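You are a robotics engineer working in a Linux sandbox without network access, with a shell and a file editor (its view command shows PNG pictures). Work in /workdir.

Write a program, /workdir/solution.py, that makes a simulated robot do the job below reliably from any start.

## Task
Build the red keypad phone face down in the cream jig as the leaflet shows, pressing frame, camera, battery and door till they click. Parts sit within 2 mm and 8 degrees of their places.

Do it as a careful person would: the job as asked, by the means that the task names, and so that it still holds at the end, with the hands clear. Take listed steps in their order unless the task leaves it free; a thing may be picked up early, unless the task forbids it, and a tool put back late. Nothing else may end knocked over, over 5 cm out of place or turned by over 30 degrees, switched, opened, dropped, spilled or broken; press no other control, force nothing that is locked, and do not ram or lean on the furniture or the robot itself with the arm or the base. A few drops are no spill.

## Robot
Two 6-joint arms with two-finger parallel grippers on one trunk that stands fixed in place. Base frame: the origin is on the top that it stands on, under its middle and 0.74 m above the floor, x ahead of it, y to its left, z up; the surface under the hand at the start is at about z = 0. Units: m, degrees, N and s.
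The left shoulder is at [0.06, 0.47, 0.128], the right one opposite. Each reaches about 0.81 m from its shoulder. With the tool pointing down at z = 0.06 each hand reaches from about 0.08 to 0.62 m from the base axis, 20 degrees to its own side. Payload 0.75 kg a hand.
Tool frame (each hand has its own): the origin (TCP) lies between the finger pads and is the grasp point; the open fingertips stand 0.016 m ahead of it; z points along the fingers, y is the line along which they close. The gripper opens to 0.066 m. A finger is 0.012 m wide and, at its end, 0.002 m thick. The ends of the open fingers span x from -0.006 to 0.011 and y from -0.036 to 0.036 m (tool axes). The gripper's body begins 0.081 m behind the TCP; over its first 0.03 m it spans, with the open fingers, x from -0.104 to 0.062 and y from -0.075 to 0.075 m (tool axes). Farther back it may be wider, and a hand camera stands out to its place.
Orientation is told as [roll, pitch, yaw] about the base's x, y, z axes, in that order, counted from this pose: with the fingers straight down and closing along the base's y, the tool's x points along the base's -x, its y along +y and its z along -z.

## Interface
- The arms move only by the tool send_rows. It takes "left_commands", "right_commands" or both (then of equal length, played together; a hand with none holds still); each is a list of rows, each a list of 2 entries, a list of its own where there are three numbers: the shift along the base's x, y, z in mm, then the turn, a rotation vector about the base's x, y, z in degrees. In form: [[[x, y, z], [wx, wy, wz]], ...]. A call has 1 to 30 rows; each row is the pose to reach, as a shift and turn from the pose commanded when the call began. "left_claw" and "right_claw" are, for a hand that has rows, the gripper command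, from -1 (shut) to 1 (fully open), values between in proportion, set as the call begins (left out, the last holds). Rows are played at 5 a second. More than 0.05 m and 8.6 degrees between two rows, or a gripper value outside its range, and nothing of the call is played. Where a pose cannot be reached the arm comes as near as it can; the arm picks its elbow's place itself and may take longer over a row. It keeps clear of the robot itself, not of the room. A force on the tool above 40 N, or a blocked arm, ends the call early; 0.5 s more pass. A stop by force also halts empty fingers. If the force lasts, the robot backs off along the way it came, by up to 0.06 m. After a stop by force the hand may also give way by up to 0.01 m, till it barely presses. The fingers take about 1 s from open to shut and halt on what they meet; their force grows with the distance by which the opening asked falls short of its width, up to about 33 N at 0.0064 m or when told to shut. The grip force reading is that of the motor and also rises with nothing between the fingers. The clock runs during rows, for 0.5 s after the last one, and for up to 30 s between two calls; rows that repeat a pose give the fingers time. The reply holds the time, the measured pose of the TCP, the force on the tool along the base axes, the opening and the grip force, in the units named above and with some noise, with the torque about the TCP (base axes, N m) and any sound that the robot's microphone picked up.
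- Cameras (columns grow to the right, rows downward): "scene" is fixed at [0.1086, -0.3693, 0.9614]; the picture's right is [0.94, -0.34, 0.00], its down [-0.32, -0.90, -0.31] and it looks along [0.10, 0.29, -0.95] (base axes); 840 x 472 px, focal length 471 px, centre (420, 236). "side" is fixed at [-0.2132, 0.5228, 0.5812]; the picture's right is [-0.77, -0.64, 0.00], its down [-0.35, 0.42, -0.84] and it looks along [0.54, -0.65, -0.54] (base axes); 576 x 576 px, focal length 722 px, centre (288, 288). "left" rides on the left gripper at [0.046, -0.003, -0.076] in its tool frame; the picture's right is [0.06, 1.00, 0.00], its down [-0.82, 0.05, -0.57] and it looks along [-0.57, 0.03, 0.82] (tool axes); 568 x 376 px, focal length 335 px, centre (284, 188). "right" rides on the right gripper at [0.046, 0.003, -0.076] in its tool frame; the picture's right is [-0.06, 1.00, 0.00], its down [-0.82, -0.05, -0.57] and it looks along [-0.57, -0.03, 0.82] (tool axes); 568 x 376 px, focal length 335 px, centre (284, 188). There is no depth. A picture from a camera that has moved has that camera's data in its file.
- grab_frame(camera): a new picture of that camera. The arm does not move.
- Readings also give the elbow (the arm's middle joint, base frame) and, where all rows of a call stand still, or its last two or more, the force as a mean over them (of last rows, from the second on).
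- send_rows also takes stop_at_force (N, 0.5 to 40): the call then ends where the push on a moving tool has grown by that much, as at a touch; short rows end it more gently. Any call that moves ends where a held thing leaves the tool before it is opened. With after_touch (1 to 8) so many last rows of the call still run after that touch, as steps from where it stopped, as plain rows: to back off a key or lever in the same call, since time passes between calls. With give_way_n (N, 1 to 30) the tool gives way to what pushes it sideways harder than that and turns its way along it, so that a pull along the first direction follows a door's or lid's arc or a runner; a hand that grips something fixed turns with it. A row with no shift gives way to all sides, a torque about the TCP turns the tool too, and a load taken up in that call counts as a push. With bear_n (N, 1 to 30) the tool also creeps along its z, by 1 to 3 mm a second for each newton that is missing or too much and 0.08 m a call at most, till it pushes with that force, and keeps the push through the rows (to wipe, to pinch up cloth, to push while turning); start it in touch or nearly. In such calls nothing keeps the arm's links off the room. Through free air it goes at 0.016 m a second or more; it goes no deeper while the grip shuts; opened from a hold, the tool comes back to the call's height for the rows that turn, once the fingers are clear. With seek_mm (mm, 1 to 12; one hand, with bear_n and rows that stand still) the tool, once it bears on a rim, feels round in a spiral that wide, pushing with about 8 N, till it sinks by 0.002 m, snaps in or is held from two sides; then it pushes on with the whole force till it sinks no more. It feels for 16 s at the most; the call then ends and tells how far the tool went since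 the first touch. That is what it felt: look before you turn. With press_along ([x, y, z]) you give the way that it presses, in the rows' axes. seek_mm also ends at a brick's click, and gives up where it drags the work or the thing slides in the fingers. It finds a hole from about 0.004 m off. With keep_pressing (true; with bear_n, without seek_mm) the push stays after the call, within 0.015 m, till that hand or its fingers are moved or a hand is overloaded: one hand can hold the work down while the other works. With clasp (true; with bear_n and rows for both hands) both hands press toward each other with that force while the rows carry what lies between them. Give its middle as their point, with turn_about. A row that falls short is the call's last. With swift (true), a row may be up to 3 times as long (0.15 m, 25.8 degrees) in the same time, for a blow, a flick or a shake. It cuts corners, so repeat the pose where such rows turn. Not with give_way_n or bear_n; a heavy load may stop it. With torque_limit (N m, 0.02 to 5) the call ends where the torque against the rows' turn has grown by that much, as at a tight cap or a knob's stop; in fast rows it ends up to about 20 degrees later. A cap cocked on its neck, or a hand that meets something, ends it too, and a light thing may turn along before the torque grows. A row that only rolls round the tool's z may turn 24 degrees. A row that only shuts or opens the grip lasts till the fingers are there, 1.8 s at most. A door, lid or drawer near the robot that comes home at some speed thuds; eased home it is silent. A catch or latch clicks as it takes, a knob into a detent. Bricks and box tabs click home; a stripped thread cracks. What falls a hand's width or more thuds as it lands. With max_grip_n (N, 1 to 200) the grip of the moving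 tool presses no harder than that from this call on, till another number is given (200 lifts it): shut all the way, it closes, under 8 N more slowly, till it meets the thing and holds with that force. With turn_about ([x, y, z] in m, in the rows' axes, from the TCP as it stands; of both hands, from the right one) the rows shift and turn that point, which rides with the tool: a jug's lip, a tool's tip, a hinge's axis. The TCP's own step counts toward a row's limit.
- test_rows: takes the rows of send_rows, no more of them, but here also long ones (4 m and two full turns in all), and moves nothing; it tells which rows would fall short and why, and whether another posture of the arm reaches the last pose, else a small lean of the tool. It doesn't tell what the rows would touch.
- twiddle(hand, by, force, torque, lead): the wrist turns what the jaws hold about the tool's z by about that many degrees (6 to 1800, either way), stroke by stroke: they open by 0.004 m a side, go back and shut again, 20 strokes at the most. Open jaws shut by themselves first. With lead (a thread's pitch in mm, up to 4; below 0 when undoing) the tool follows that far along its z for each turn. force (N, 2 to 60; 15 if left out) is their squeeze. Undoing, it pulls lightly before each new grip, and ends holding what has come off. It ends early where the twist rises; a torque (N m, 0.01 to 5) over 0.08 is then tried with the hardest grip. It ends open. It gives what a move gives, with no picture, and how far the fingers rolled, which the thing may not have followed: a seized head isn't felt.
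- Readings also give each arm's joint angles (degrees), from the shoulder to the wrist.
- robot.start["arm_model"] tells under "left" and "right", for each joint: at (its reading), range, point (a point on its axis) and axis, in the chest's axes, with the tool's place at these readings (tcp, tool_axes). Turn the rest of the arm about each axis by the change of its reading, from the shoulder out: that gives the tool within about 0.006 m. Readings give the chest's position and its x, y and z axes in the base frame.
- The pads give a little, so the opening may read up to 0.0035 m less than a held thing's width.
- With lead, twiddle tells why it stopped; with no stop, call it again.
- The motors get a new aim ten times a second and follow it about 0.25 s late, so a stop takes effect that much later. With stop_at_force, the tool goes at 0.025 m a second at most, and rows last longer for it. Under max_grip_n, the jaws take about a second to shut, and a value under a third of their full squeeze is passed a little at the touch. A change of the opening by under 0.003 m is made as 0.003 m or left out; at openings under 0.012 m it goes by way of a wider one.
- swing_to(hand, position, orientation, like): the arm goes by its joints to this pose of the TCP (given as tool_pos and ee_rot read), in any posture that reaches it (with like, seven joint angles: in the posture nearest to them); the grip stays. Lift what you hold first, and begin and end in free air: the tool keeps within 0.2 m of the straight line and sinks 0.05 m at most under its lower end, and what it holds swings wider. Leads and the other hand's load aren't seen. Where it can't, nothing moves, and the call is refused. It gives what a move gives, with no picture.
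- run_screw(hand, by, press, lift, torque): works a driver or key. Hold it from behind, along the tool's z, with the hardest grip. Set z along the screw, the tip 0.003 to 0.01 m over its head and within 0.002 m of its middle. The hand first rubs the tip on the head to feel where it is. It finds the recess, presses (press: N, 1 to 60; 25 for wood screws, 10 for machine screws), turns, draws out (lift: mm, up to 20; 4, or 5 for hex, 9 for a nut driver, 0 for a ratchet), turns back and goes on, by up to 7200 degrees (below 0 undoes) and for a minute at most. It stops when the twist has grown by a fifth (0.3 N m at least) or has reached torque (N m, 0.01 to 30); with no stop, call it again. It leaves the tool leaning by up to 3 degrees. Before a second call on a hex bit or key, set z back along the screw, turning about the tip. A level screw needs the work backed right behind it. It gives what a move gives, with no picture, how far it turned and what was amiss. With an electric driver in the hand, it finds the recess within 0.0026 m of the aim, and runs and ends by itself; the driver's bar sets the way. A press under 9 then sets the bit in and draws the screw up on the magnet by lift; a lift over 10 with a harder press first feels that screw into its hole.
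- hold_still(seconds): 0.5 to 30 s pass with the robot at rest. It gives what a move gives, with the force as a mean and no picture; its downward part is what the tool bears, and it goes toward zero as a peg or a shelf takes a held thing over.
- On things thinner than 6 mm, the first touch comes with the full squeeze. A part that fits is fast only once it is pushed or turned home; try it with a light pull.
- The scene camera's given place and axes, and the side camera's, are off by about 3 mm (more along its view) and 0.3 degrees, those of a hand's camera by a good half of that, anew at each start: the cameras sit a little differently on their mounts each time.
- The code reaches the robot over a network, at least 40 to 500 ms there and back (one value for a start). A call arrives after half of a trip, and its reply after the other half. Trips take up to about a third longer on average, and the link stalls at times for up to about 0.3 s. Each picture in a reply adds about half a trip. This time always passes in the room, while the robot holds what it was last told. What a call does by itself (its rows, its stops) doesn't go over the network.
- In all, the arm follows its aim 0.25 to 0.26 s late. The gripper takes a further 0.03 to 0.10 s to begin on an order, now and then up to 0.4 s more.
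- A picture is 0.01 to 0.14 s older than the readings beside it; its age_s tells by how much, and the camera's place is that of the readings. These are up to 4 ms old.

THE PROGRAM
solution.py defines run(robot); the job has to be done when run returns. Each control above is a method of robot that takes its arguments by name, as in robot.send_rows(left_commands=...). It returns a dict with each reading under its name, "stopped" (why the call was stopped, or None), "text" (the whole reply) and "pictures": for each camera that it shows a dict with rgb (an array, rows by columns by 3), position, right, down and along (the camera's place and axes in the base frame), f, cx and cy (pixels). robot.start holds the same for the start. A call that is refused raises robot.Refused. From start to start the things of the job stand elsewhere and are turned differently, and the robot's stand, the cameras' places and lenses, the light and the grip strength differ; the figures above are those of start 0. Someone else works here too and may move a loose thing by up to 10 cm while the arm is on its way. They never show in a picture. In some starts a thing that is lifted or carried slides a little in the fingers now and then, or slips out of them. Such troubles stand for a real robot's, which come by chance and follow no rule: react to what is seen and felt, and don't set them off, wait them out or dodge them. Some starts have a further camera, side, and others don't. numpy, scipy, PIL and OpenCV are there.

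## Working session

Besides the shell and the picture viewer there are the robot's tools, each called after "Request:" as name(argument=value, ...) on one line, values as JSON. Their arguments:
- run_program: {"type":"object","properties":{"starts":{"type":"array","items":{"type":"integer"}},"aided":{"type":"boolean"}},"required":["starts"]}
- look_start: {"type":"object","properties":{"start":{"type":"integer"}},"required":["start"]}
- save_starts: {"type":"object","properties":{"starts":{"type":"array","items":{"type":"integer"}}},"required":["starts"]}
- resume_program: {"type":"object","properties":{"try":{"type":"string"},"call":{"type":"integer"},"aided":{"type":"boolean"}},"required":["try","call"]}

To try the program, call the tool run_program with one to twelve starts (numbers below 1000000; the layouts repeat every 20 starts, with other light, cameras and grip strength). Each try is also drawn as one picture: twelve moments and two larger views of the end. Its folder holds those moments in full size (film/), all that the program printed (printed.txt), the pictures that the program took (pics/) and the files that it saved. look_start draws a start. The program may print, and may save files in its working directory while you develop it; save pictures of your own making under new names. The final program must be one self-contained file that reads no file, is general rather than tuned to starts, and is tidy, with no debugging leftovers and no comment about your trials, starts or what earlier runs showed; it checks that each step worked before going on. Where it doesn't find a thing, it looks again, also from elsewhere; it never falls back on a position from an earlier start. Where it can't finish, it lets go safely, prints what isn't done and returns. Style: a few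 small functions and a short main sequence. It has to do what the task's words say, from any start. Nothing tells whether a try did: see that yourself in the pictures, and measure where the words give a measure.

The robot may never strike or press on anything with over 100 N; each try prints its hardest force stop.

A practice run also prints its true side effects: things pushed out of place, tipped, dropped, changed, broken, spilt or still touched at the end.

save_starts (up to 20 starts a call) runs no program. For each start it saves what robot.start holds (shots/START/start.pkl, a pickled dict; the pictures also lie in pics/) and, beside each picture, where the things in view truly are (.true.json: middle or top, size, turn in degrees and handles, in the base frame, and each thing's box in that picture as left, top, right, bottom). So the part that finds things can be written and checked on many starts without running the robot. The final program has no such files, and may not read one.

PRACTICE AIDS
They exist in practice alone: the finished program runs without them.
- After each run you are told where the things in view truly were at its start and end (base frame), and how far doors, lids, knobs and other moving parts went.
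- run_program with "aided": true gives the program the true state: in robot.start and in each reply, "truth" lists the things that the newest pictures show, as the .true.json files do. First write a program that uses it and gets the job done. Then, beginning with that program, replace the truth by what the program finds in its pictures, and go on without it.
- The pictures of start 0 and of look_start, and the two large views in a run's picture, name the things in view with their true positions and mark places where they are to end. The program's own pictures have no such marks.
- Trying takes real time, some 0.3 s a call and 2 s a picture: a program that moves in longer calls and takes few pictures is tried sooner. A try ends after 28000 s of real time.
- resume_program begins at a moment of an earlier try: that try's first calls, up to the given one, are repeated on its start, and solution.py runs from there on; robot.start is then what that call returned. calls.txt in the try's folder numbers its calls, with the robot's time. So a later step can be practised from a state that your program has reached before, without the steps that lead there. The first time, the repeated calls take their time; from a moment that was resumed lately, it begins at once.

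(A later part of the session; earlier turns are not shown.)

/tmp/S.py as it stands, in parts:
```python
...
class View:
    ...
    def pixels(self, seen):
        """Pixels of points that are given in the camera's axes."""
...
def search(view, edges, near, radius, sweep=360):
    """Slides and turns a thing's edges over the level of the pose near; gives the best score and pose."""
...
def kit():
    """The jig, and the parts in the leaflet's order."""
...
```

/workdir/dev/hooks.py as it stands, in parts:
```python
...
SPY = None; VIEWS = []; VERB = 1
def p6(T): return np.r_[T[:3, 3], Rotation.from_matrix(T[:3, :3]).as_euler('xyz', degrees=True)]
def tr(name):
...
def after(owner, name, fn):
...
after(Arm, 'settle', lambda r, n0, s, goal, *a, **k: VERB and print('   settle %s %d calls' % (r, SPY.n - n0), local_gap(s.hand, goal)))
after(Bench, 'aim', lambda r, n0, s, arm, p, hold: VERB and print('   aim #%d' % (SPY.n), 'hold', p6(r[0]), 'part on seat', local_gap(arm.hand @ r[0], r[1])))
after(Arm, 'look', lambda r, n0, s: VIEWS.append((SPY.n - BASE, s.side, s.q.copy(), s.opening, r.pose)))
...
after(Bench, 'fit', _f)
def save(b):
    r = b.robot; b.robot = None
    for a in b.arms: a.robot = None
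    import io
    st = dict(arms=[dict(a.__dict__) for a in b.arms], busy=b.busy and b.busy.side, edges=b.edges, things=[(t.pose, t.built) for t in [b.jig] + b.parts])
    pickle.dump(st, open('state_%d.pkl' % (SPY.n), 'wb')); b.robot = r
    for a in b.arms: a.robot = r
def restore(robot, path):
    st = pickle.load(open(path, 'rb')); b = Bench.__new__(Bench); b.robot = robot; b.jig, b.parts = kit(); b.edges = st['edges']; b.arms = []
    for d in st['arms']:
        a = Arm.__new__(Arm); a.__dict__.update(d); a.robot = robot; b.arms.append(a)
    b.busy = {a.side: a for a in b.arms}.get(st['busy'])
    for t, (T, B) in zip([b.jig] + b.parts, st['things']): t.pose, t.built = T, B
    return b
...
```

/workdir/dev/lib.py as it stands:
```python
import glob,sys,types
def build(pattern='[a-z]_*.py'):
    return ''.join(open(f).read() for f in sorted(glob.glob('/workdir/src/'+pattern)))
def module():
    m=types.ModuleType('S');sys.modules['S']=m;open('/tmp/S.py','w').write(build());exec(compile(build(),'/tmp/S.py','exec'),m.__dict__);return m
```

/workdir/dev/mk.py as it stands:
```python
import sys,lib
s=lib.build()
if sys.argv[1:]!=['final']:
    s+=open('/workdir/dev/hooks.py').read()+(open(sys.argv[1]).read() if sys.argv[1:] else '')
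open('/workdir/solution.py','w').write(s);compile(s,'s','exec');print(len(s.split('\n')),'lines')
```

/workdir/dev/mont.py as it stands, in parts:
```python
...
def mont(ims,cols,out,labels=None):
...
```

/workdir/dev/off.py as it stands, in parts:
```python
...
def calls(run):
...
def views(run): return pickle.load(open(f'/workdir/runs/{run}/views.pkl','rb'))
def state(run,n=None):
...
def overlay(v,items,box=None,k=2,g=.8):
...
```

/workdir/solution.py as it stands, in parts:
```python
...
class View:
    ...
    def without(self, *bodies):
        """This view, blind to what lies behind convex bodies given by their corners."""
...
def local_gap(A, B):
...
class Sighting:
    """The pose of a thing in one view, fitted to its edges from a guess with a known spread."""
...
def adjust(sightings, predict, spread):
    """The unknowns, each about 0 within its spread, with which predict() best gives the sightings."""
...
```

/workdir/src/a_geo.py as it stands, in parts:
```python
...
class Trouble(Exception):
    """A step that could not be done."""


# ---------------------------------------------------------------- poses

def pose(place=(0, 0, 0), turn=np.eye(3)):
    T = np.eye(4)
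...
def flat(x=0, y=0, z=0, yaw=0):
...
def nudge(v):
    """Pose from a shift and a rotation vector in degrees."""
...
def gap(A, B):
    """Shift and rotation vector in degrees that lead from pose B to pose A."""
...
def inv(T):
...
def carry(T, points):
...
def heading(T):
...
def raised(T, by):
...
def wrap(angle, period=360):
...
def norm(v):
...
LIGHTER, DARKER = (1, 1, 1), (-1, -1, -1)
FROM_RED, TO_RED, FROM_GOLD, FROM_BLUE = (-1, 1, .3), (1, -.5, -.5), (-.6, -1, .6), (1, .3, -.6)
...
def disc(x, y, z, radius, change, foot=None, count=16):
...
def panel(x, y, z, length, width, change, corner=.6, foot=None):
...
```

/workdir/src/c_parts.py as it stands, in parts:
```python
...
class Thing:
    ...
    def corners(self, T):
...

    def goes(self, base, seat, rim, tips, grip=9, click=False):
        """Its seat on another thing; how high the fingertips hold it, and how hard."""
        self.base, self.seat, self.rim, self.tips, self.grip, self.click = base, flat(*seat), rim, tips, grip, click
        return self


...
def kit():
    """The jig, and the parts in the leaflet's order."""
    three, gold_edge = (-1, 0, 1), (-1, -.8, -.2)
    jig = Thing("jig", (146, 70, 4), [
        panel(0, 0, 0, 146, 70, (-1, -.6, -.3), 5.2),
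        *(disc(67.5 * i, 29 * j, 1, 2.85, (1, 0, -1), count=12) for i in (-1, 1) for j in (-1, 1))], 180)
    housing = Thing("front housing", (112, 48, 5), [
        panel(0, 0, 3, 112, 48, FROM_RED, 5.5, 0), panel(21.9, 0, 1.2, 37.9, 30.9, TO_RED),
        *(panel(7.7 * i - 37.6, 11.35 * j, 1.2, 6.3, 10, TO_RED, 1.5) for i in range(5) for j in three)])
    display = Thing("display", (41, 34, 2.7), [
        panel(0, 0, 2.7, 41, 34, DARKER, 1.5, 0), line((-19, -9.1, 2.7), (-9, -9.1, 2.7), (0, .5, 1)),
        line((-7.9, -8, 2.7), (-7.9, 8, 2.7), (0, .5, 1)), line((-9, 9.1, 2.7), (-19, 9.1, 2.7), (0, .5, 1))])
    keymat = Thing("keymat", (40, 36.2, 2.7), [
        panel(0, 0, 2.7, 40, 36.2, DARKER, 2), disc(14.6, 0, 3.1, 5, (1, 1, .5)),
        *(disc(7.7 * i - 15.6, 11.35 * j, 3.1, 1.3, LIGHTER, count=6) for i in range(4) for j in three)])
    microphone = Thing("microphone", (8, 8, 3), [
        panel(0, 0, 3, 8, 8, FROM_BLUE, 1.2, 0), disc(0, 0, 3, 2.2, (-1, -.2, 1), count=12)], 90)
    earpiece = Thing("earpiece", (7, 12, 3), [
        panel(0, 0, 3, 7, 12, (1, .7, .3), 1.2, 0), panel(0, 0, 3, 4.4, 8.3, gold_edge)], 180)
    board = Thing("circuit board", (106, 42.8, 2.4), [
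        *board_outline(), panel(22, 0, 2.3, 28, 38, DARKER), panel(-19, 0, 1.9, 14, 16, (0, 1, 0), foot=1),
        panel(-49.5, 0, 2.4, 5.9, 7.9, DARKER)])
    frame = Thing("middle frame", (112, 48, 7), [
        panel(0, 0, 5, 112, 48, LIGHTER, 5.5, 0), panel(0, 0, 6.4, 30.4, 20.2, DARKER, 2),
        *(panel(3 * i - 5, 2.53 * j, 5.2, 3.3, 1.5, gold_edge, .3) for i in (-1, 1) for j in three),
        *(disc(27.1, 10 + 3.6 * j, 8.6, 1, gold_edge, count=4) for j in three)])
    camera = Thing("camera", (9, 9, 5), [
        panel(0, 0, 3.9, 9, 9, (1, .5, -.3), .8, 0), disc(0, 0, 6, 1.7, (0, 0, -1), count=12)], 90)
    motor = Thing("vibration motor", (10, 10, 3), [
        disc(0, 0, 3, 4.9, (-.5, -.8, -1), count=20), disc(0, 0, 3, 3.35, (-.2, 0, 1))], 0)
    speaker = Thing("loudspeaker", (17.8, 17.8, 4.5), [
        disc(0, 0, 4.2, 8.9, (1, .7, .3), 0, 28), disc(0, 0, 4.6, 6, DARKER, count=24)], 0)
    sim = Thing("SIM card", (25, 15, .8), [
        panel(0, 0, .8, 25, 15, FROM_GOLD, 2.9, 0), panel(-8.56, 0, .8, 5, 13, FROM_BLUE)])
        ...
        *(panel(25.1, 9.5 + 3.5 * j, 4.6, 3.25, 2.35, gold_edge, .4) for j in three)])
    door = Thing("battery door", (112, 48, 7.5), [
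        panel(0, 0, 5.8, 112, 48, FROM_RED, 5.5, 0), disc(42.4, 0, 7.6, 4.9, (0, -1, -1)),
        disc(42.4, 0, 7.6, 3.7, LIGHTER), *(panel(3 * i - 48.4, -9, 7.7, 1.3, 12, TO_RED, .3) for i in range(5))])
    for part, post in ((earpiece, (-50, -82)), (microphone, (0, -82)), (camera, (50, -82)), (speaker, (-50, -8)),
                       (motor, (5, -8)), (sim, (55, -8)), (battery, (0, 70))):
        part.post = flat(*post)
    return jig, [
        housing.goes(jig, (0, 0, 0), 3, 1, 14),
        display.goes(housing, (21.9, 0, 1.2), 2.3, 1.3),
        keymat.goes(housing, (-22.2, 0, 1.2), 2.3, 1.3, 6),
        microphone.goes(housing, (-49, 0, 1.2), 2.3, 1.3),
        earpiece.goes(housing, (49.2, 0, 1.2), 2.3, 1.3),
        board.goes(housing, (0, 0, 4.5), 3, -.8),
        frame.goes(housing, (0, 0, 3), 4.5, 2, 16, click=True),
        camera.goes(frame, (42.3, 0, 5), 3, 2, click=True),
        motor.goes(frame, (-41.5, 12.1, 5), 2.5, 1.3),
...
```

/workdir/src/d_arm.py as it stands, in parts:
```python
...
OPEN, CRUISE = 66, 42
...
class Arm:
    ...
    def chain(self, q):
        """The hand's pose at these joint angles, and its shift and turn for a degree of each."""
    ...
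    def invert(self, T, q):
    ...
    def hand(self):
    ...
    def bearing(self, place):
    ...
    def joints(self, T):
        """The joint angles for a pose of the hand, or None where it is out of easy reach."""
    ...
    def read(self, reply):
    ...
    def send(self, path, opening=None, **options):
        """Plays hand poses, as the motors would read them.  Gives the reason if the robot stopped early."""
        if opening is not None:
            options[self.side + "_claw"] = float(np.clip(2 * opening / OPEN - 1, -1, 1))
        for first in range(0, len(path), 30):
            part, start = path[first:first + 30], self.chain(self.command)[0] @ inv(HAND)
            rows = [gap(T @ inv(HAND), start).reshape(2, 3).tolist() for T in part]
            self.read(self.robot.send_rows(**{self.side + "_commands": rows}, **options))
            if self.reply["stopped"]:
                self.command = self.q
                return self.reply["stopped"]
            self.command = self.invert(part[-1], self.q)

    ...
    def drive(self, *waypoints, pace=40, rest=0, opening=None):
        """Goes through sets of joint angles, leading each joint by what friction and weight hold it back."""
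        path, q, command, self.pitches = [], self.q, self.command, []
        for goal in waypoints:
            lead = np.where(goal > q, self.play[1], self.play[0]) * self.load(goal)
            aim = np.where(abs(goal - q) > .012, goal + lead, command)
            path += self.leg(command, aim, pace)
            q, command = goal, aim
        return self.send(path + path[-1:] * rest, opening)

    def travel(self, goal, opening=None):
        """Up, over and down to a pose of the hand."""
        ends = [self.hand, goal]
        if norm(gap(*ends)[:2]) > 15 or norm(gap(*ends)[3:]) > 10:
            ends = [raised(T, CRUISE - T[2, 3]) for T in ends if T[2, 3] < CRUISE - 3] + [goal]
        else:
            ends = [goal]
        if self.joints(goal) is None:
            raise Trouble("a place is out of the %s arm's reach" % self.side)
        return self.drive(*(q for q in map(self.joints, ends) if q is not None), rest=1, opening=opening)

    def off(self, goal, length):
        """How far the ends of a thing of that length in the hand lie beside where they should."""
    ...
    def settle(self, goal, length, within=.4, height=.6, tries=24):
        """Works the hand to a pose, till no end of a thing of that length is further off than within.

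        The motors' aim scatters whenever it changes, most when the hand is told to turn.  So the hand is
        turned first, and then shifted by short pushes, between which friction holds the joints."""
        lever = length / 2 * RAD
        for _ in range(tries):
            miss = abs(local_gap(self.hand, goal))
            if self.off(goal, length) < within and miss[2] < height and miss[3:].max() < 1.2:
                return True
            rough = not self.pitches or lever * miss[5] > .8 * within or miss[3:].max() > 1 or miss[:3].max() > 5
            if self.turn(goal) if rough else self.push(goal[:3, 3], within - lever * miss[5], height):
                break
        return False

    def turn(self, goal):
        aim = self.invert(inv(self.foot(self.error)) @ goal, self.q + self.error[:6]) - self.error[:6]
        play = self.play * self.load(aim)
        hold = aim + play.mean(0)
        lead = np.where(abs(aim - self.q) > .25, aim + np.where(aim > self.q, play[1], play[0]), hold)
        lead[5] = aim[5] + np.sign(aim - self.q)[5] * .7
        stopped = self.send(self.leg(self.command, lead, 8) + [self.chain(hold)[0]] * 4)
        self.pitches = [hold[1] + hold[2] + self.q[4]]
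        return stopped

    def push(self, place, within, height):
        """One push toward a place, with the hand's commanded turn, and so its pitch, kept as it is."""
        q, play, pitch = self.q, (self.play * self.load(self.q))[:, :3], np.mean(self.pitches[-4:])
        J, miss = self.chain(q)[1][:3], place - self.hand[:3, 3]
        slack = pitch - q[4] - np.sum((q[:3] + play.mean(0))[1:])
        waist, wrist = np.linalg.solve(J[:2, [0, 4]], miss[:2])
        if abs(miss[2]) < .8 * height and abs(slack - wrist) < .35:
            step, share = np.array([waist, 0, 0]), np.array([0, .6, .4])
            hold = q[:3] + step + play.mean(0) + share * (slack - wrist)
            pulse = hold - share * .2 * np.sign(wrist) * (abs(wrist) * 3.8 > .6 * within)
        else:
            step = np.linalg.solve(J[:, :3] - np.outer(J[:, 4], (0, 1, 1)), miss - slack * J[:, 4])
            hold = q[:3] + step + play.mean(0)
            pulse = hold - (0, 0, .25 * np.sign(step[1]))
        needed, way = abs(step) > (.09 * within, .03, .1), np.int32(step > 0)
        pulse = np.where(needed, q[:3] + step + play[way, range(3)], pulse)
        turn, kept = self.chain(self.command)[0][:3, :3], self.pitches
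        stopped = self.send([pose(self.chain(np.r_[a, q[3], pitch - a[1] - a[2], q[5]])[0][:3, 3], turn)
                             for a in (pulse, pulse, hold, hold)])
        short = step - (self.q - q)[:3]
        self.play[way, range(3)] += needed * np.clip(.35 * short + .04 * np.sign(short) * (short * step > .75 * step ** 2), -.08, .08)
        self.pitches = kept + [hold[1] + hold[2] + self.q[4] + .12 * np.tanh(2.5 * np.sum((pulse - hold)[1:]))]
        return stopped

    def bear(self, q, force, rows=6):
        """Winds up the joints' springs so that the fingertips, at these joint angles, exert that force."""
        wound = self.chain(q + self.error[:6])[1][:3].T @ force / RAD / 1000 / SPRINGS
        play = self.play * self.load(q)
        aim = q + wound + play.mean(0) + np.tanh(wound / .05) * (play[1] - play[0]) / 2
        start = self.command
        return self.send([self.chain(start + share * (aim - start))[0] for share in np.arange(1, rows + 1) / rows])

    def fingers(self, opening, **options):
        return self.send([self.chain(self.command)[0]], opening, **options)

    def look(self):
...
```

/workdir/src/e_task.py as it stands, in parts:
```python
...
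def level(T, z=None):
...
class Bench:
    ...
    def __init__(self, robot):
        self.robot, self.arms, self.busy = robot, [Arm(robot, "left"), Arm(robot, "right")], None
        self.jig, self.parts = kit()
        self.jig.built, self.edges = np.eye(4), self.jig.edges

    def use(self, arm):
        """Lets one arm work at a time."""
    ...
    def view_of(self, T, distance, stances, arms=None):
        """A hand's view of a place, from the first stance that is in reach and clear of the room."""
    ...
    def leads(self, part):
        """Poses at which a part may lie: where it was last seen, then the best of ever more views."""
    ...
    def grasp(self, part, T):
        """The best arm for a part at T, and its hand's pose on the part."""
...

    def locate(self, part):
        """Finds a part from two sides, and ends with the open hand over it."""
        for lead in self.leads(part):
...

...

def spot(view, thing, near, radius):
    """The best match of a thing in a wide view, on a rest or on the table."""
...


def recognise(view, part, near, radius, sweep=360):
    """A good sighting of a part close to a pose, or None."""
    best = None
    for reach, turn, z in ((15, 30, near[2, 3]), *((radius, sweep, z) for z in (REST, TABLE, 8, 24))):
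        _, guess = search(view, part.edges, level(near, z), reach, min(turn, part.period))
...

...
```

View /workdir/dev/a.png

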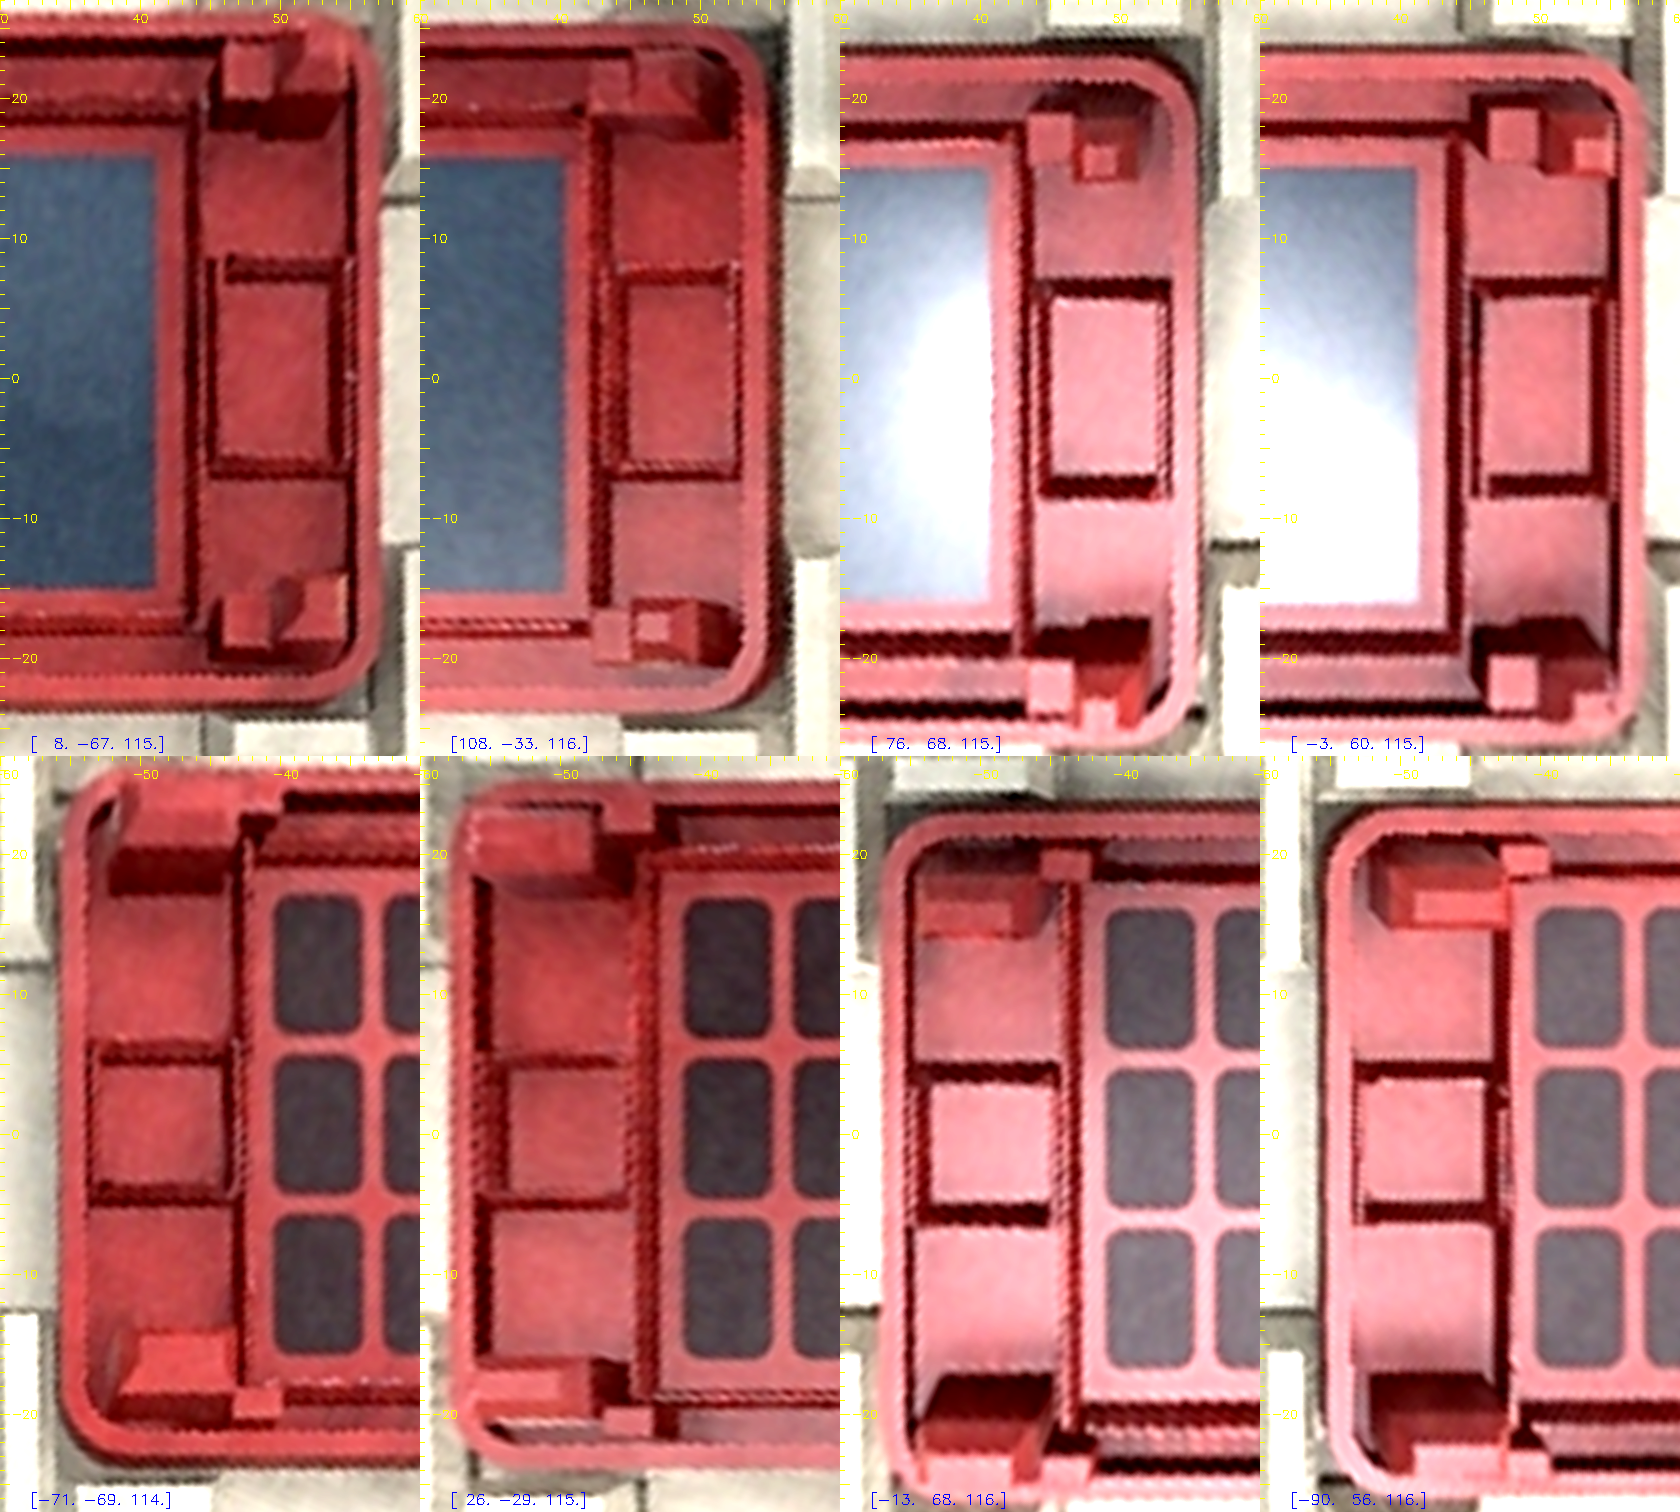

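```bash
cd /workdir; python - <<'E'
p='src/c_parts.py';s=open(p).read()
s=s.replace('''    def goes(self, base, seat, rim, tips, grip=9, click=False):
        """Its seat on another thing; how high the fingertips hold it, and how hard."""
        self.base, self.seat, self.rim, self.tips, self.grip, self.click = base, flat(*seat), rim, tips, grip, click
        return self
''','''    def goes(self, base, seat, rim, tips, top, grip=9, click=False):
        """Its seat on another thing, and from how high over it it is let go; how high on it the
        fingertips hold it, and how hard; how high its middle is, where they press it."""
        self.base, self.seat, self.rim, self.click = base, flat(*seat), rim, click
        self.tips, self.top, self.grip = tips, top, grip
        return self
''')
s=s.replace('''        panel(0, 0, 3, 112, 48, FROM_RED, 5.5, 0), panel(21.9, 0, 1.2, 37.9, 30.9, TO_RED),
        *(panel(7.7 * i - 37.6, 11.35 * j, 1.2, 6.3, 10, TO_RED, 1.5) for i in range(5) for j in three)])''',
'''        panel(0, 0, 4.2, 111.8, 47.9, FROM_RED, 5.5, 1.5), panel(21.9, 0, 2.3, 37.9, 30.9, TO_RED),
        *(panel(7.7 * i - 37.55, 11.35 * j + .15, 2.3, 6.3, 10, TO_RED, 1.5) for i in range(5) for j in three)])''')
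s=s.replace('''        panel(0, 0, 5, 112, 48, LIGHTER, 5.5, 0), panel(0, 0, 6.4, 30.4, 20.2, DARKER, 2),
        *(panel(3 * i - 5, 2.53 * j, 5.2, 3.3, 1.5, gold_edge, .3) for i in (-1, 1) for j in three),
        *(disc(27.1, 10 + 3.6 * j, 8.6, 1, gold_edge, count=4) for j in three)])''',
'''        panel(0, 0, 6, 111.8, 47.7, LIGHTER, 5.5, 0), panel(0, 0, 7.3, 29.7, 19.7, DARKER, 2),
        *(panel(3 * i - 5, 2.53 * j, 6.15, 3.3, 1.5, gold_edge, .3) for i in (-1, 1) for j in three),
        *(disc(26.5, 9.4 + 3.5 * j, 9.3, 1, gold_edge, count=4) for j in three)])''')
a=s.index('        housing.goes(')
s=s[:a]+'''        housing.goes(jig, (0, 0, 0), rim=3, tips=1.8, top=3.9, grip=14),
        display.goes(housing, (22, 0, 1.85), rim=3, tips=1.1, top=2.7),
        keymat.goes(housing, (-22, 0, 1.75), rim=3.1, tips=1.1, top=2.7, grip=6),
        microphone.goes(housing, (-49, 0, 1.7), rim=3.1, tips=1, top=3),
        earpiece.goes(housing, (49, 0, 1.7), rim=3.1, tips=1, top=3),
        board.goes(housing, (0, 0, 5.2), rim=3, tips=-.8, top=1),
        frame.goes(housing, (0, 0, 4), rim=4, tips=2.5, top=6, grip=16, click=True),
        camera.goes(frame, (42, 0, 6), rim=3, tips=1.5, top=6, click=True),
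        motor.goes(frame, (-41, 12, 6), rim=3, tips=1, top=3),
        speaker.goes(frame, (-41, -9, 6), rim=3, tips=1.8, top=4.6),
        sim.goes(frame, (0, 0, 6.2), rim=2.5, tips=-.6, top=.8, grip=5),
        battery.goes(frame, (0, 0, 7.4), rim=3, tips=2, top=4.6, grip=14, click=True),
        door.goes(frame, (0, 0, 6), rim=4, tips=2.5, top=7.5, grip=14, click=True)]
'''
open(p,'w').write(s)

p='src/a_geo.py';s=open(p).read()
s=s.replace('''    """A step that could not be done."""
''','''    """A step that could not be done."""


class Setback(Exception):
    """Something went amiss that another attempt may mend."""
''')
open(p,'w').write(s)

p='src/d_arm.py';s=open(p).read()
s=s.replace('''as the motors would read them.  Gives the reason if the robot stopped early."""''','''as the motors would read them."""''')
s=s.replace('''                return self.reply["stopped"]
''','''                raise Setback(self.reply["stopped"])
''')
s=s.replace("        return self.send(path + path[-1:] * rest, opening)","        self.send(path + path[-1:] * rest, opening)")
s=s.replace("        return self.drive(*(q","        self.drive(*(q")
s=s.replace('''            rough = not self.pitches or lever * miss[5] > .8 * within or miss[3:].max() > 1 or miss[:3].max() > 5
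            if self.turn(goal) if rough else self.push(goal[:3, 3], within - lever * miss[5], height):
                break
''','''            if not self.pitches or lever * miss[5] > .8 * within or miss[3:].max() > 1 or miss[:3].max() > 5:
                self.turn(goal)
            else:
                self.push(goal[:3, 3], within - lever * miss[5], height)
''')
s=s.replace("        stopped = self.send(self.leg","        self.send(self.leg").replace("        stopped = self.send([pose","        self.send([pose").replace("                             for a in (pulse","                   for a in (pulse").replace("        return stopped\n","")
s=s.replace("        return self.send([self.chain(start + share","        self.send([self.chain(start + share").replace("        return self.send([self.chain(self.command)[0]], opening","        self.send([self.chain(self.command)[0]], opening")
s=s.replace('''    def fingers(self,''','''    def lift(self, by=22, opening=None):
        self.drive(self.invert(raised(self.chain(self.q)[0], by), self.q), pace=10, rest=1, opening=opening)

    def fingers(self,''')
open(p,'w').write(s)

p='src/e_task.py';s=open(p).read()
s=s.replace("self.jig.built, self.edges = np.eye(4), self.jig.edges","self.jig.built, self.held = np.eye(4), None")
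a=s.index('    def locate(self, part):');b=s.index('def spot(')
s=s[:a]+'''    def examine(self, part, lead):
        """Looks at a lead from the side and from above.  Tells whether the two views agree on the part."""
        arm, hold = self.grasp(part, lead)
        yaw = wrap(heading(lead @ hold) - arm.bearing(lead[:3, 3]))
        first = self.view_of(lead, 135, [(yaw + k * np.sign(yaw), 0) for k in (-70, 70, -45, 45)] + [(0, -15)], [arm])
        one = first and recognise(first, part, lead)
        if not one:
            return False
        part.pose = level(one.pose)
        other, hold = self.grasp(part, part.pose)
        if other is not arm:
            return False
        arm.travel(raised(part.pose @ hold, 22), min(OPEN, part.size[1] + 16))
        second = arm.look()
        two = recognise(second, part, part.pose)
        if not two:
            return False
        T = two.pose @ nudge(adjust([one, two], lambda x: [inv(v.pose) @ two.pose @ nudge(x) for v in (first, second)],
                                    (20, 20, 20, 2, 2, 10)))
        checks = [Sighting(view, part.edges, T, (.3, .3, .3, .3, .3, .3)) for view in (first, second)]
        agree = all(seen.score > .65 and norm(local_gap(seen.pose, T)[:3]) < 1 for seen in checks)
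        part.pose = level(T if agree else two.pose)
        return agree

    def locate(self, part):
        """Finds a part, and ends with the open hand over it."""
        for lead in self.leads(part):
            for _ in range(3):
                part.pose = lead
                if self.examine(part, lead):
                    return
                if part.pose is lead:
                    break
                lead = part.pose
        raise Trouble("the %s is not to be found" % part.name)

    def pick(self, part):
        self.locate(part)
        arm, hold = self.grasp(part, part.pose)
        arm.settle(part.pose @ hold, part.size[0], .8, .35)
        arm.fingers(0, max_grip_n=part.grip)
        self.held = inv(arm.hand) @ part.pose
        self.held[1, 3] = 0
        if self.holds(part):
            arm.lift(12)
        if not self.holds(part):
            raise Setback("the fingers missed it")

    def holds(self, part):
        return self.held is not None and -3.5 < self.busy.opening - part.size[1] < 2

    def seat(self, view, part):
        """A part's seat, from what a view shows of the jig and of the part that it goes on."""
        arm, base = self.busy, part.base
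        built = [p for p in self.parts if p.built is not None]
        jig = Sighting(view.without(*(p.corners(arm.jig @ p.built) for p in built)), self.jig.edges, arm.jig,
                       (.7, .7, .4, .2, .2, .25), (6, 4, 3, 2, 1.5, 1.5)).pose
        if base is not self.jig:
            seen = Sighting(view.without(*(p.corners(jig @ p.built) for p in built if p.base is base)), base.edges,
                            jig @ base.built, (.3, .3, .15, .02, .02, .3))
            if seen.shown > .1:
                base.built = level(inv(jig) @ seen.pose, base.built[2, 3])
        return jig @ base.built @ part.seat

    def aim(self, part):
        """From one picture: the hand's pose that puts the part, as it sits in the fingers, on its seat."""
        arm = self.busy
        view = arm.look()
        seen = Sighting(view, part.edges, arm.hand @ self.held, (1.5, 1, .3, 1, 1, 3), (6, 4, 3, 2, 1.5, 1.5))
        self.held = inv(arm.hand) @ seen.pose
        return self.seat(view.without(part.corners(seen.pose)), part) @ inv(self.held)

    def place(self, part):
        arm, length = self.busy, part.size[0] * bool(part.period)
        arm.travel(raised(arm.jig @ part.base.built @ part.seat @ inv(self.held), part.rim + 10))
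        goal = self.aim(part)
        arm.settle(raised(goal, part.rim + 3), length, 1, 1.2)
        for _ in range(4):
            arm.settle(raised(goal, part.rim), length, .3, .5)
            goal = self.aim(part)
            if arm.off(goal, length) < .4:
                break
        part.pose, self.held = arm.hand @ self.held, None
        arm.fingers(part.size[1] + 6)
        arm.lift()

    def inspect(self, part):
        """A part's seat, and how the part lies on it."""
        arm = self.busy
        arm.fingers(OPEN)
        view = arm.look()
        seat = self.seat(view.without(part.corners(arm.jig @ part.base.built @ part.seat)), part)
        seen = Sighting(view, part.edges, seat, (2, 2, .5, 1.5, 1.5, 4), (8, 6, 4, 3, 2, 1.5))
        if seen.score < .6:
            raise Setback("it is not on its seat")
        part.pose = seen.pose
        return seat, local_gap(seen.pose, seat)

    def press(self, part, seat):
        """Presses on a part with the shut fingertips.  Gives how high it stays, and whether it clicked."""
        arm = self.busy
        goal = pose(carry(seat, (0, 0, part.top)), arm.hand[:3, :3])
        arm.travel(raised(goal, 9), 0)
        arm.settle(raised(goal, 3.5), 0, .6, 1)
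        q, clicked = arm.joints(goal), False
        for force in range(4, 32, 4) if part.click else [3]:
            arm.bear(q, (0, 0, -force))
            clicked = any(word in arm.reply["text"] for word in ("snap", "click"))
            if clicked:
                break
        height = gap(arm.hand, goal)[2]
        arm.bear(q, (0, 0, 0))
        arm.lift()
        return height, clicked

    def fit(self, part):
        self.pick(part)
        self.place(part)
        seat, miss = self.inspect(part)
        self.press(part, seat)
        seat, miss = self.inspect(part)
        part.built = part.base.built @ part.seat @ flat(*miss[:2], 0, miss[5])


'''+s[b:]
s=s.replace('def recognise(view, part, near, radius, sweep=360):','def recognise(view, part, near):').replace('*((radius, sweep, z) for z','*((45, 360, z) for z')
open(p,'w').write(s)

p='dev/hooks.py';s=open(p).read()
a=s.index("after(Bench, 'aim'");b=s.index("def save(")
s=s[:a]+'''after(Bench, 'aim', lambda r, n0, s, p: VERB and print('   aim #%d' % SPY.n, 'hold', p6(s.held), 'on seat', local_gap(s.busy.hand @ s.held, r @ s.held), 'base', p6(p.base.built)[[0, 1, 5]]))
after(Arm, 'look', lambda r, n0, s: VIEWS.append((SPY.n - BASE, s.side, s.q.copy(), s.opening, r.pose)))
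after(globals(), 'calibrate', lambda r, n0, arm, jig: print('cal', arm.side, arm.error, p6(arm.jig), 't', SPY.t))
after(Bench, 'locate', lambda r, n0, s, p: print(' located #%d' % SPY.n, p.name, s.busy.side, p6(p.pose)[[0, 1, 2, 5]], 'true', tr(p.name)))
after(Bench, 'pick', lambda r, n0, s, p: print(' picked #%d' % SPY.n, 'width %.1f' % s.busy.opening, 'force', s.busy.reply[s.busy.side + '_grasp_force'], 'hold', p6(s.held)))
after(globals(), 'recognise', lambda r, n0, v, p, *a, **k: VERB and print('   rec #%d' % SPY.n, p.name, r and '%.2f' % r.score, r and p6(r.pose)))
after(Bench, 'inspect', lambda r, n0, s, p: print(' inspect #%d' % SPY.n, r[1], 'true', tr(p.name)))
after(Bench, 'press', lambda r, n0, s, p, *a: print(' press #%d' % SPY.n, '%.2f' % r[0], r[1]))
def _f(r, n0, s, p):
    print('FIT #%d t%.0f' % (SPY.n, SPY.t), p.name); save(s)
after(Bench, 'fit', _f)
'''+s[b:]
s=s.replace("edges=b.edges, ","").replace("b.edges = st['edges']; ","b.held = None; ")
open(p,'w').write(s)
E
cat > dev/x3.py <<'E'
BASE = 49
def main(robot):
    b = restore(robot, '/workdir/runs/022_start0/state_49.pkl')
    for p in b.parts: b.fit(p)
    b.use(None)
E
cd dev; python mk.py x3.py; python -m pyflakes ../solution.py 2>/dev/null | head
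```

```text
958 lines
```

Request:
resume_program(try="022_start0", call=49, aided=true)

```text
start 0: the program ran to its end; ended at 504 s after 294 calls; force stops 0; side effects: none; picture: runs/026_start0/film.png
truly, at the start (base frame, m): front housing middle [0.211, 0.177, 0.02], turned -85.0 degrees; rubber keymat middle [0.286, 0.221, 0.018], turned -85.0 degrees; display module middle [0.292, 0.145, 0.018], turned -85.0 degrees; earpiece middle [0.202, -0.135, 0.018], turned -71.0 degrees; microphone middle [0.218, -0.182, 0.018], turned -71.0 degrees; keypad circuit board middle [0.368, 0.191, 0.017], turned -85.0 degrees; loudspeaker middle [0.272, -0.111, 0.018], turned -71.0 degrees; vibration motor middle [0.29, -0.163, 0.018], turned -71.0 degrees; sim card middle [0.306, -0.211, 0.016], turned -71.0 degrees; middle frame middle [0.235, -0.363, 0.005], turned 177.0 degrees; camera module middle [0.234, -0.23, 0.019], turned -71.0 degrees; keypad battery middle [0.362, -0.133, 0.019], turned -71.0 degrees; battery door middle [0.39, 0.03, 0.004], turned 2.0 degrees; housing parts rest middle [0.291, 0.184, 0.008], turned -85.0 degrees; small parts rest middle [0.296, -0.156, 0.008], turned -71.0 degrees; keypad phone leaflet middle [0.609, -0.037, 0.133], turned -88.0 degrees
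truly, at the end (base frame, m): front housing middle [0.26, 0.01, 0.016], turned -90.0 degrees; rubber keymat middle [0.26, 0.031, 0.015], turned -90.0 degrees; display module middle [0.26, -0.013, 0.015], turned -90.0 degrees; earpiece middle [0.26, -0.04, 0.015], turned -91.0 degrees; microphone middle [0.26, 0.058, 0.015], turned -90.0 degrees; keypad circuit board middle [0.26, 0.009, 0.018], turned -90.0 degrees; loudspeaker middle [0.272, -0.111, 0.018], turned -71.0 degrees; vibration motor middle [0.29, -0.163, 0.018], turned -71.0 degrees; sim card middle [0.306, -0.211, 0.016], turned -71.0 degrees; middle frame middle [0.26, 0.01, 0.02], turned -91.0 degrees; camera module middle [0.234, -0.23, 0.019], turned -71.0 degrees; keypad battery middle [0.362, -0.133, 0.019], turned -71.0 degrees; battery door middle [0.39, 0.03, 0.004], turned 2.0 degrees; charge indicator middle [0.235, 0.365, 0.014], turned -90.0 degrees; torch module middle [0.29, 0.365, 0.014], turned -90.0 degrees; spring plate middle [0.24, 0.46, 0.018], turned -90.0 degrees
11  0.17  0.02]
   settle True 2 calls [ 0.15 -0.06 -0.41 -0.14  0.12 -0.16]
   aim #299 hold [ -0.65  -0.01  -2.72   0.07  -2.   179.78] on seat [ 0.06  0.43  3.99 -0.   -1.66 -0.1 ] base [ 0.13 -0.37  0.03]
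   settle True 6 calls [ 0.16 -0.11 -0.17 -0.13  0.04  0.15]
   aim #306 hold [ -0.65  -0.01  -2.71   0.07  -2.02 179.78] on seat [ 0.01  0.7   3.92  0.03 -0.16  0.2 ] base [ 0.13 -0.37  0.03]
   settle True 4 calls [-0.13  0.19 -0.38 -0.06  0.11  0.01]
   aim #311 hold [ -0.65  -0.01  -2.71   0.07  -2.01 179.78] on seat [ 0.37  0.35  3.71 -0.05 -0.16  0.08] base [ 0.13 -0.37  0.03]
   settle True 1 calls [ 0.1   0.06 -0.21 -0.04  0.06 -0.18]
   aim #313 hold [ -0.65  -0.01  -2.71   0.08  -2.   179.78] on seat [ 0.36  0.33  3.87 -0.   -0.14 -0.17] base [ 0.13 -0.37  0.03]
 inspect #317 [ 0.17  0.31  1.52 -0.1  -0.21 -0.18] true [260.  10.  17.  26. -90.   0.]
   settle True 3 calls [-0.03  0.03  0.13 -0.03 -0.09 -0.04]
   ! #326 send_rows None ['heard: snap']
 press #328 -0.24 True
 inspect #330 [ 0.52  0.21  0.4  -0.01 -0.2  -0.9 ] true [260.  10.  16.  25. -91.   0.]
FIT #330 t486 middle frame
   rec #332 camera None None
   rec #336 camera 0.78 [ 237.89 -222.32    8.17    0.1     0.34  -71.87]
   rec #338 camera None None
   rec #340 camera None None
Traceback (most recent call last):
  File "solution.py", line 942, in run
    try: (main or final_run)(SPY)
         ~~~~~~~~~~~~~~~~~~~^^^^^
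  File "solution.py", line 956, in main
    for p in b.parts: b.fit(p)
                      ~~~~~^^^
  File "solution.py", line 906, in new
    n0 = SPY.n; r = old(*a, **k); fn(r, n0, *a, **k); return r
                    ~~~^^^^^^^^^
  File "solution.py", line 842, in fit
    self.pick(part)
    ~~~~~~~~~^^^^^^
  File "solution.py", line 906, in new
    n0 = SPY.n; r = old(*a, **k); fn(r, n0, *a, **k); return r
                    ~~~^^^^^^^^^
  File "solution.py", line 763, in pick
    self.locate(part)
    ~~~~~~~~~~~^^^^^^
  File "solution.py", line 906, in new
    n0 = SPY.n; r = old(*a, **k); fn(r, n0, *a, **k); return r
                    ~~~^^^^^^^^^
  File "solution.py", line 755, in locate
    if self.examine(part, lead):
       ~~~~~~~~~~~~^^^^^^^^^^^^
  File "solution.py", line 728, in examine
    arm, hold = self.grasp(part, lead)
                ~~~~~~~~~~^^^^^^^^^^^^
  File "solution.py", line 723, in grasp
    raise Trouble("the %s is out of reach" % part.name)
<run_path>.Trouble: the camera is out of reach

calls 343 sim 504.2 real 442 cpu 12
```

```bash
cd /workdir; grep -vE "settle True|rec #" runs/026_start0/printed.txt | head -75 | cut -c1-150; cd dev; python - <<'E'
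from off import *
C=calls('026_start0');V={v[0]+49:v for v in views('026_start0')}
A,st=state('026_start0');jig,parts=S.kit();p=parts[7];ims=[]
for n in (332,336):
    v=view(C,V[n],A['right']);T=S.flat(234,-226,16.4,-71)
    sc,g=S.search(v,p.edges,T,15,30);s=S.Sighting(v,p.edges,g,(3,3,2,1,1,4));print(sc,s.score,p6(s.pose))
    u=v.pixels(S.carry(S.inv(v.pose),s.pose[:3,3])).astype(int);box=(u[0]-40,u[1]-40,u[0]+40,u[1]+40)
    ims+=[overlay(v,[],box,6),overlay(v,[(p.edges,s.pose)],box,6)]
mont(ims,4,'a.png')
E
```

```text
 located #53 front housing left [209.2  176.39  15.76 -85.07] true [211. 177.  16.  23. -85.   0.]
 picked #59 width 47.2 force 11.5 hold [ 0.5   0.   -2.26 -0.04 -0.04  0.06]
   aim #61 hold [ 0.42  0.   -2.31 -0.33  0.02  0.09] on seat [-1.78 -1.22 12.16 -0.31 -0.01 -0.05] base [0. 0. 0.]
   aim #71 hold [ 0.42  0.   -2.28 -0.32 -0.    0.09] on seat [ 0.08  0.23  3.17  0.18 -0.2   0.06] base [0. 0. 0.]
 inspect #75 [-0.21 -0.19 -0.09 -0.14 -0.15  0.01] true [260.  10.  12.  19. -90.   0.]
 press #84 0.34 False
 inspect #86 [-0.03 -0.12 -0.08 -0.04 -0.14 -0.01] true [260.  10.  12.  19. -90.   0.]
FIT #86 t147 front housing
 located #90 display left [290.45 144.82  16.72 -85.26] true [292. 145.  16.  19. -85.   0.]
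 picked #94 width 33.5 force 9.0 hold [ 0.19  0.   -1.46 -0.11  0.13 -0.02]
   aim #96 hold [ 0.47  0.01 -1.41  0.02  0.38  0.11] on seat [-1.56 -2.28  9.95  0.07  0.82 -0.02] base [-0.1  -0.14 -0.07]
   aim #108 hold [ 0.99  0.03 -1.48  0.67  0.24  0.04] on seat [ 0.56  0.07  3.49  0.57  0.13 -0.18] base [-0.04 -0.05 -0.01]
   aim #113 hold [ 1.    0.02 -1.39  0.68  0.37  0.19] on seat [-0.56  0.19  2.65  0.58  0.13 -0.19] base [ 0.1   0.06 -0.07]
   aim #116 hold [ 1.02  0.02 -1.44  0.62  0.34  0.14] on seat [-0.19 -0.11  2.56  0.6   0.02 -0.08] base [0.3  0.08 0.01]
 inspect #120 [-0.01 -0.09  0.01  0.2   1.36  0.01] true [260. -12.  13.  16. -90.   0.]
 press #129 0.29 False
 inspect #131 [ 0.14  0.15 -0.24  0.02  1.18 -0.02] true [260. -12.  13.  16. -90.   0.]
FIT #131 t207 display
 located #135 keymat left [283.78 220.31  15.96 -85.23] true [286. 221.  16.  19. -85.   0.]
 picked #140 width 35.5 force 7.0 hold [-0.6   0.   -0.86 -0.23 -0.05  0.37]
   aim #142 hold [-1.02  0.04 -0.28 -1.68 -0.32  0.29] on seat [ 0.8  -2.58 12.99 -1.28 -0.33 -0.18] base [-0.23  0.04  0.01]
   aim #147 hold [-1.05  0.04 -0.14 -1.96 -0.53  0.18] on seat [-0.2   0.08  3.41 -0.33 -0.05  0.11] base [-0.28  0.05 -0.01]
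 inspect #151 [-0.23  0.14  0.27 -1.3  -0.62 -0.05] true [260.  32.  13.  17. -90.   0.]
 press #162 0.54 False
 inspect #164 [-0.46  0.08  0.36 -1.29 -0.68 -0.09] true [260.  33.  13.  17. -90.   0.]
FIT #164 t253 keymat
 located #170 microphone right [ 218.33 -177.88   16.35  -71.97] true [ 218. -182.   16.   19.  -71.    0.]
 picked #175 width 7.0 force 17.6 hold [   0.31    0.     -1.12   -0.      0.01 -179.88]
   aim #177 hold [  1.13  -0.03  -1.11   0.03   0.1  179.83] on seat [ 0.32  0.42 10.48 -0.12  0.25 -0.39] base [-0.46 -0.15 -0.01]
   aim #190 hold [   1.11   -0.08   -1.1     0.14    0.2  -179.59] on seat [ 0.26  0.36  2.82 -0.04  0.16  0.75] base [-0.44 -0.35  0.02]
   aim #192 hold [   1.18   -0.06   -1.08    0.17    0.42 -179.61] on seat [ 0.13  0.35  2.96 -0.02  0.42  0.59] base [-0.44 -0.35  0.02]
 inspect #196 [-0.17  0.24  0.01  0.05  0.    2.39] true [260.  59.  13.  16. -90.   0.]
 press #203 0.37 False
 inspect #205 [-0.32  0.27 -0.04  0.08  0.06  1.31] true [260.  59.  13.  16. -90.   0.]
FIT #205 t311 microphone
 located #209 earpiece right [ 202.38 -130.51   16.79  -71.39] true [ 202. -135.   16.   19.  -71.    0.]
 picked #214 width 11.3 force 8.5 hold [  0.25   0.    -1.23   0.23   0.24 179.71]
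   aim #216 hold [  0.47  -0.02  -1.24   0.2    0.45 179.55] on seat [-1.82 -0.16 11.78 -0.22 -0.34 -0.26] base [-0.03 -0.07  0.04]
   aim #227 hold [  0.63  -0.    -1.25   0.2    0.65 179.51] on seat [-0.08  0.36  3.35 -0.14 -0.04 -0.23] base [ 0.02 -0.14  0.01]
 inspect #231 [-0.03  0.25  0.07 -0.02 -0.27 -0.3 ] true [260. -39.  13.  16. -90.   0.]
 press #237 0.23 False
 inspect #239 [ 0.24  0.03 -0.11  0.01  0.56  0.66] true [260. -40.  13.  16. -90.   0.]
FIT #239 t358 earpiece
 located #245 circuit board left [366.71 190.86  16.38 -85.09] true [368. 191.  16.  19. -85.   0.]
 picked #251 width 42.5 force 6.1 hold [-0.6   0.    0.88 -0.1  -0.09 -0.17]
   aim #253 hold [-0.68  0.04  0.71 -0.24 -0.03 -0.03] on seat [-1.03 -2.1  10.38 -0.04  0.22  0.05] base [ 0.11 -0.16 -0.  ]
   aim #265 hold [-0.72 -0.01  1.03 -0.34 -2.78  0.18] on seat [-0.2  -0.15  3.59  0.06 -2.94  0.01] base [ 0.11 -0.16 -0.  ]
 inspect #269 [-0.39  0.03  1.01  0.27  0.74  0.01] true [260.  10.  17.  20. -90.   0.]
 press #280 0.63 False
 inspect #282 [-0.11  0.18  0.86 -0.05  0.78  0.1 ] true [260.  10.  17.  20. -90.   0.]
FIT #282 t419 circuit board
 located #288 middle frame right [ 233.39 -359.47    0.69  177.04] true [ 235. -363.    0.    9.  177.    0.]
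 picked #292 width 47.2 force 15.5 hold [ -0.65   0.    -2.71   0.05  -0.11 179.78]
   aim #294 hold [ -0.53  -0.02  -2.79   0.25  -0.44 179.74] on seat [-0.27 -1.61 11.08 -0.12 -0.56  0.22] base [ 0.13 -0.37  0.03]
   aim #299 hold [ -0.65  -0.01  -2.72   0.07  -2.   179.78] on seat [ 0.06  0.43  3.99 -0.   -1.66 -0.1 ] base [ 0.13 -0.37  0.03]
   aim #306 hold [ -0.65  -0.01  -2.71   0.07  -2.02 179.78] on seat [ 0.01  0.7   3.92  0.03 -0.16  0.2 ] base [ 0.13 -0.37  0.03]
   aim #311 hold [ -0.65  -0.01  -2.71   0.07  -2.01 179.78] on seat [ 0.37  0.35  3.71 -0.05 -0.16  0.08] base [ 0.13 -0.37  0.03]
   aim #313 hold [ -0.65  -0.01  -2.71   0.08  -2.   179.78] on seat [ 0.36  0.33  3.87 -0.   -0.14 -0.17] base [ 0.13 -0.37  0.03]
 inspect #317 [ 0.17  0.31  1.52 -0.1  -0.21 -0.18] true [260.  10.  17.  26. -90.   0.]
   ! #326 send_rows None ['heard: snap']
 press #328 -0.24 True
 inspect #330 [ 0.52  0.21  0.4  -0.01 -0.2  -0.9 ] true [260.  10.  16.  25. -91.   0.]
FIT #330 t486 middle frame
Traceback (most recent call last):
  File "solution.py", line 942, in run
    try: (main or final_run)(SPY)
         ~~~~~~~~~~~~~~~~~~~^^^^^
  File "solution.py", line 956, in main
    for p in b.parts: b.fit(p)
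                      ~~~~~^^^
  File "solution.py", line 906, in new
    n0 = SPY.n; r = old(*a, **k); fn(r, n0, *a, **k); return r
                    ~~~^^^^^^^^^
  File "solution.py", line 842, in fit
    self.pick(part)
0.64802086353302 0.6875 [ 234.14 -225.34   16.12   -0.44   -0.08  -72.17]
0.6231176257133484 0.6875 [ 234.45 -225.18   15.36   -0.39   -0.06  -71.44]
```

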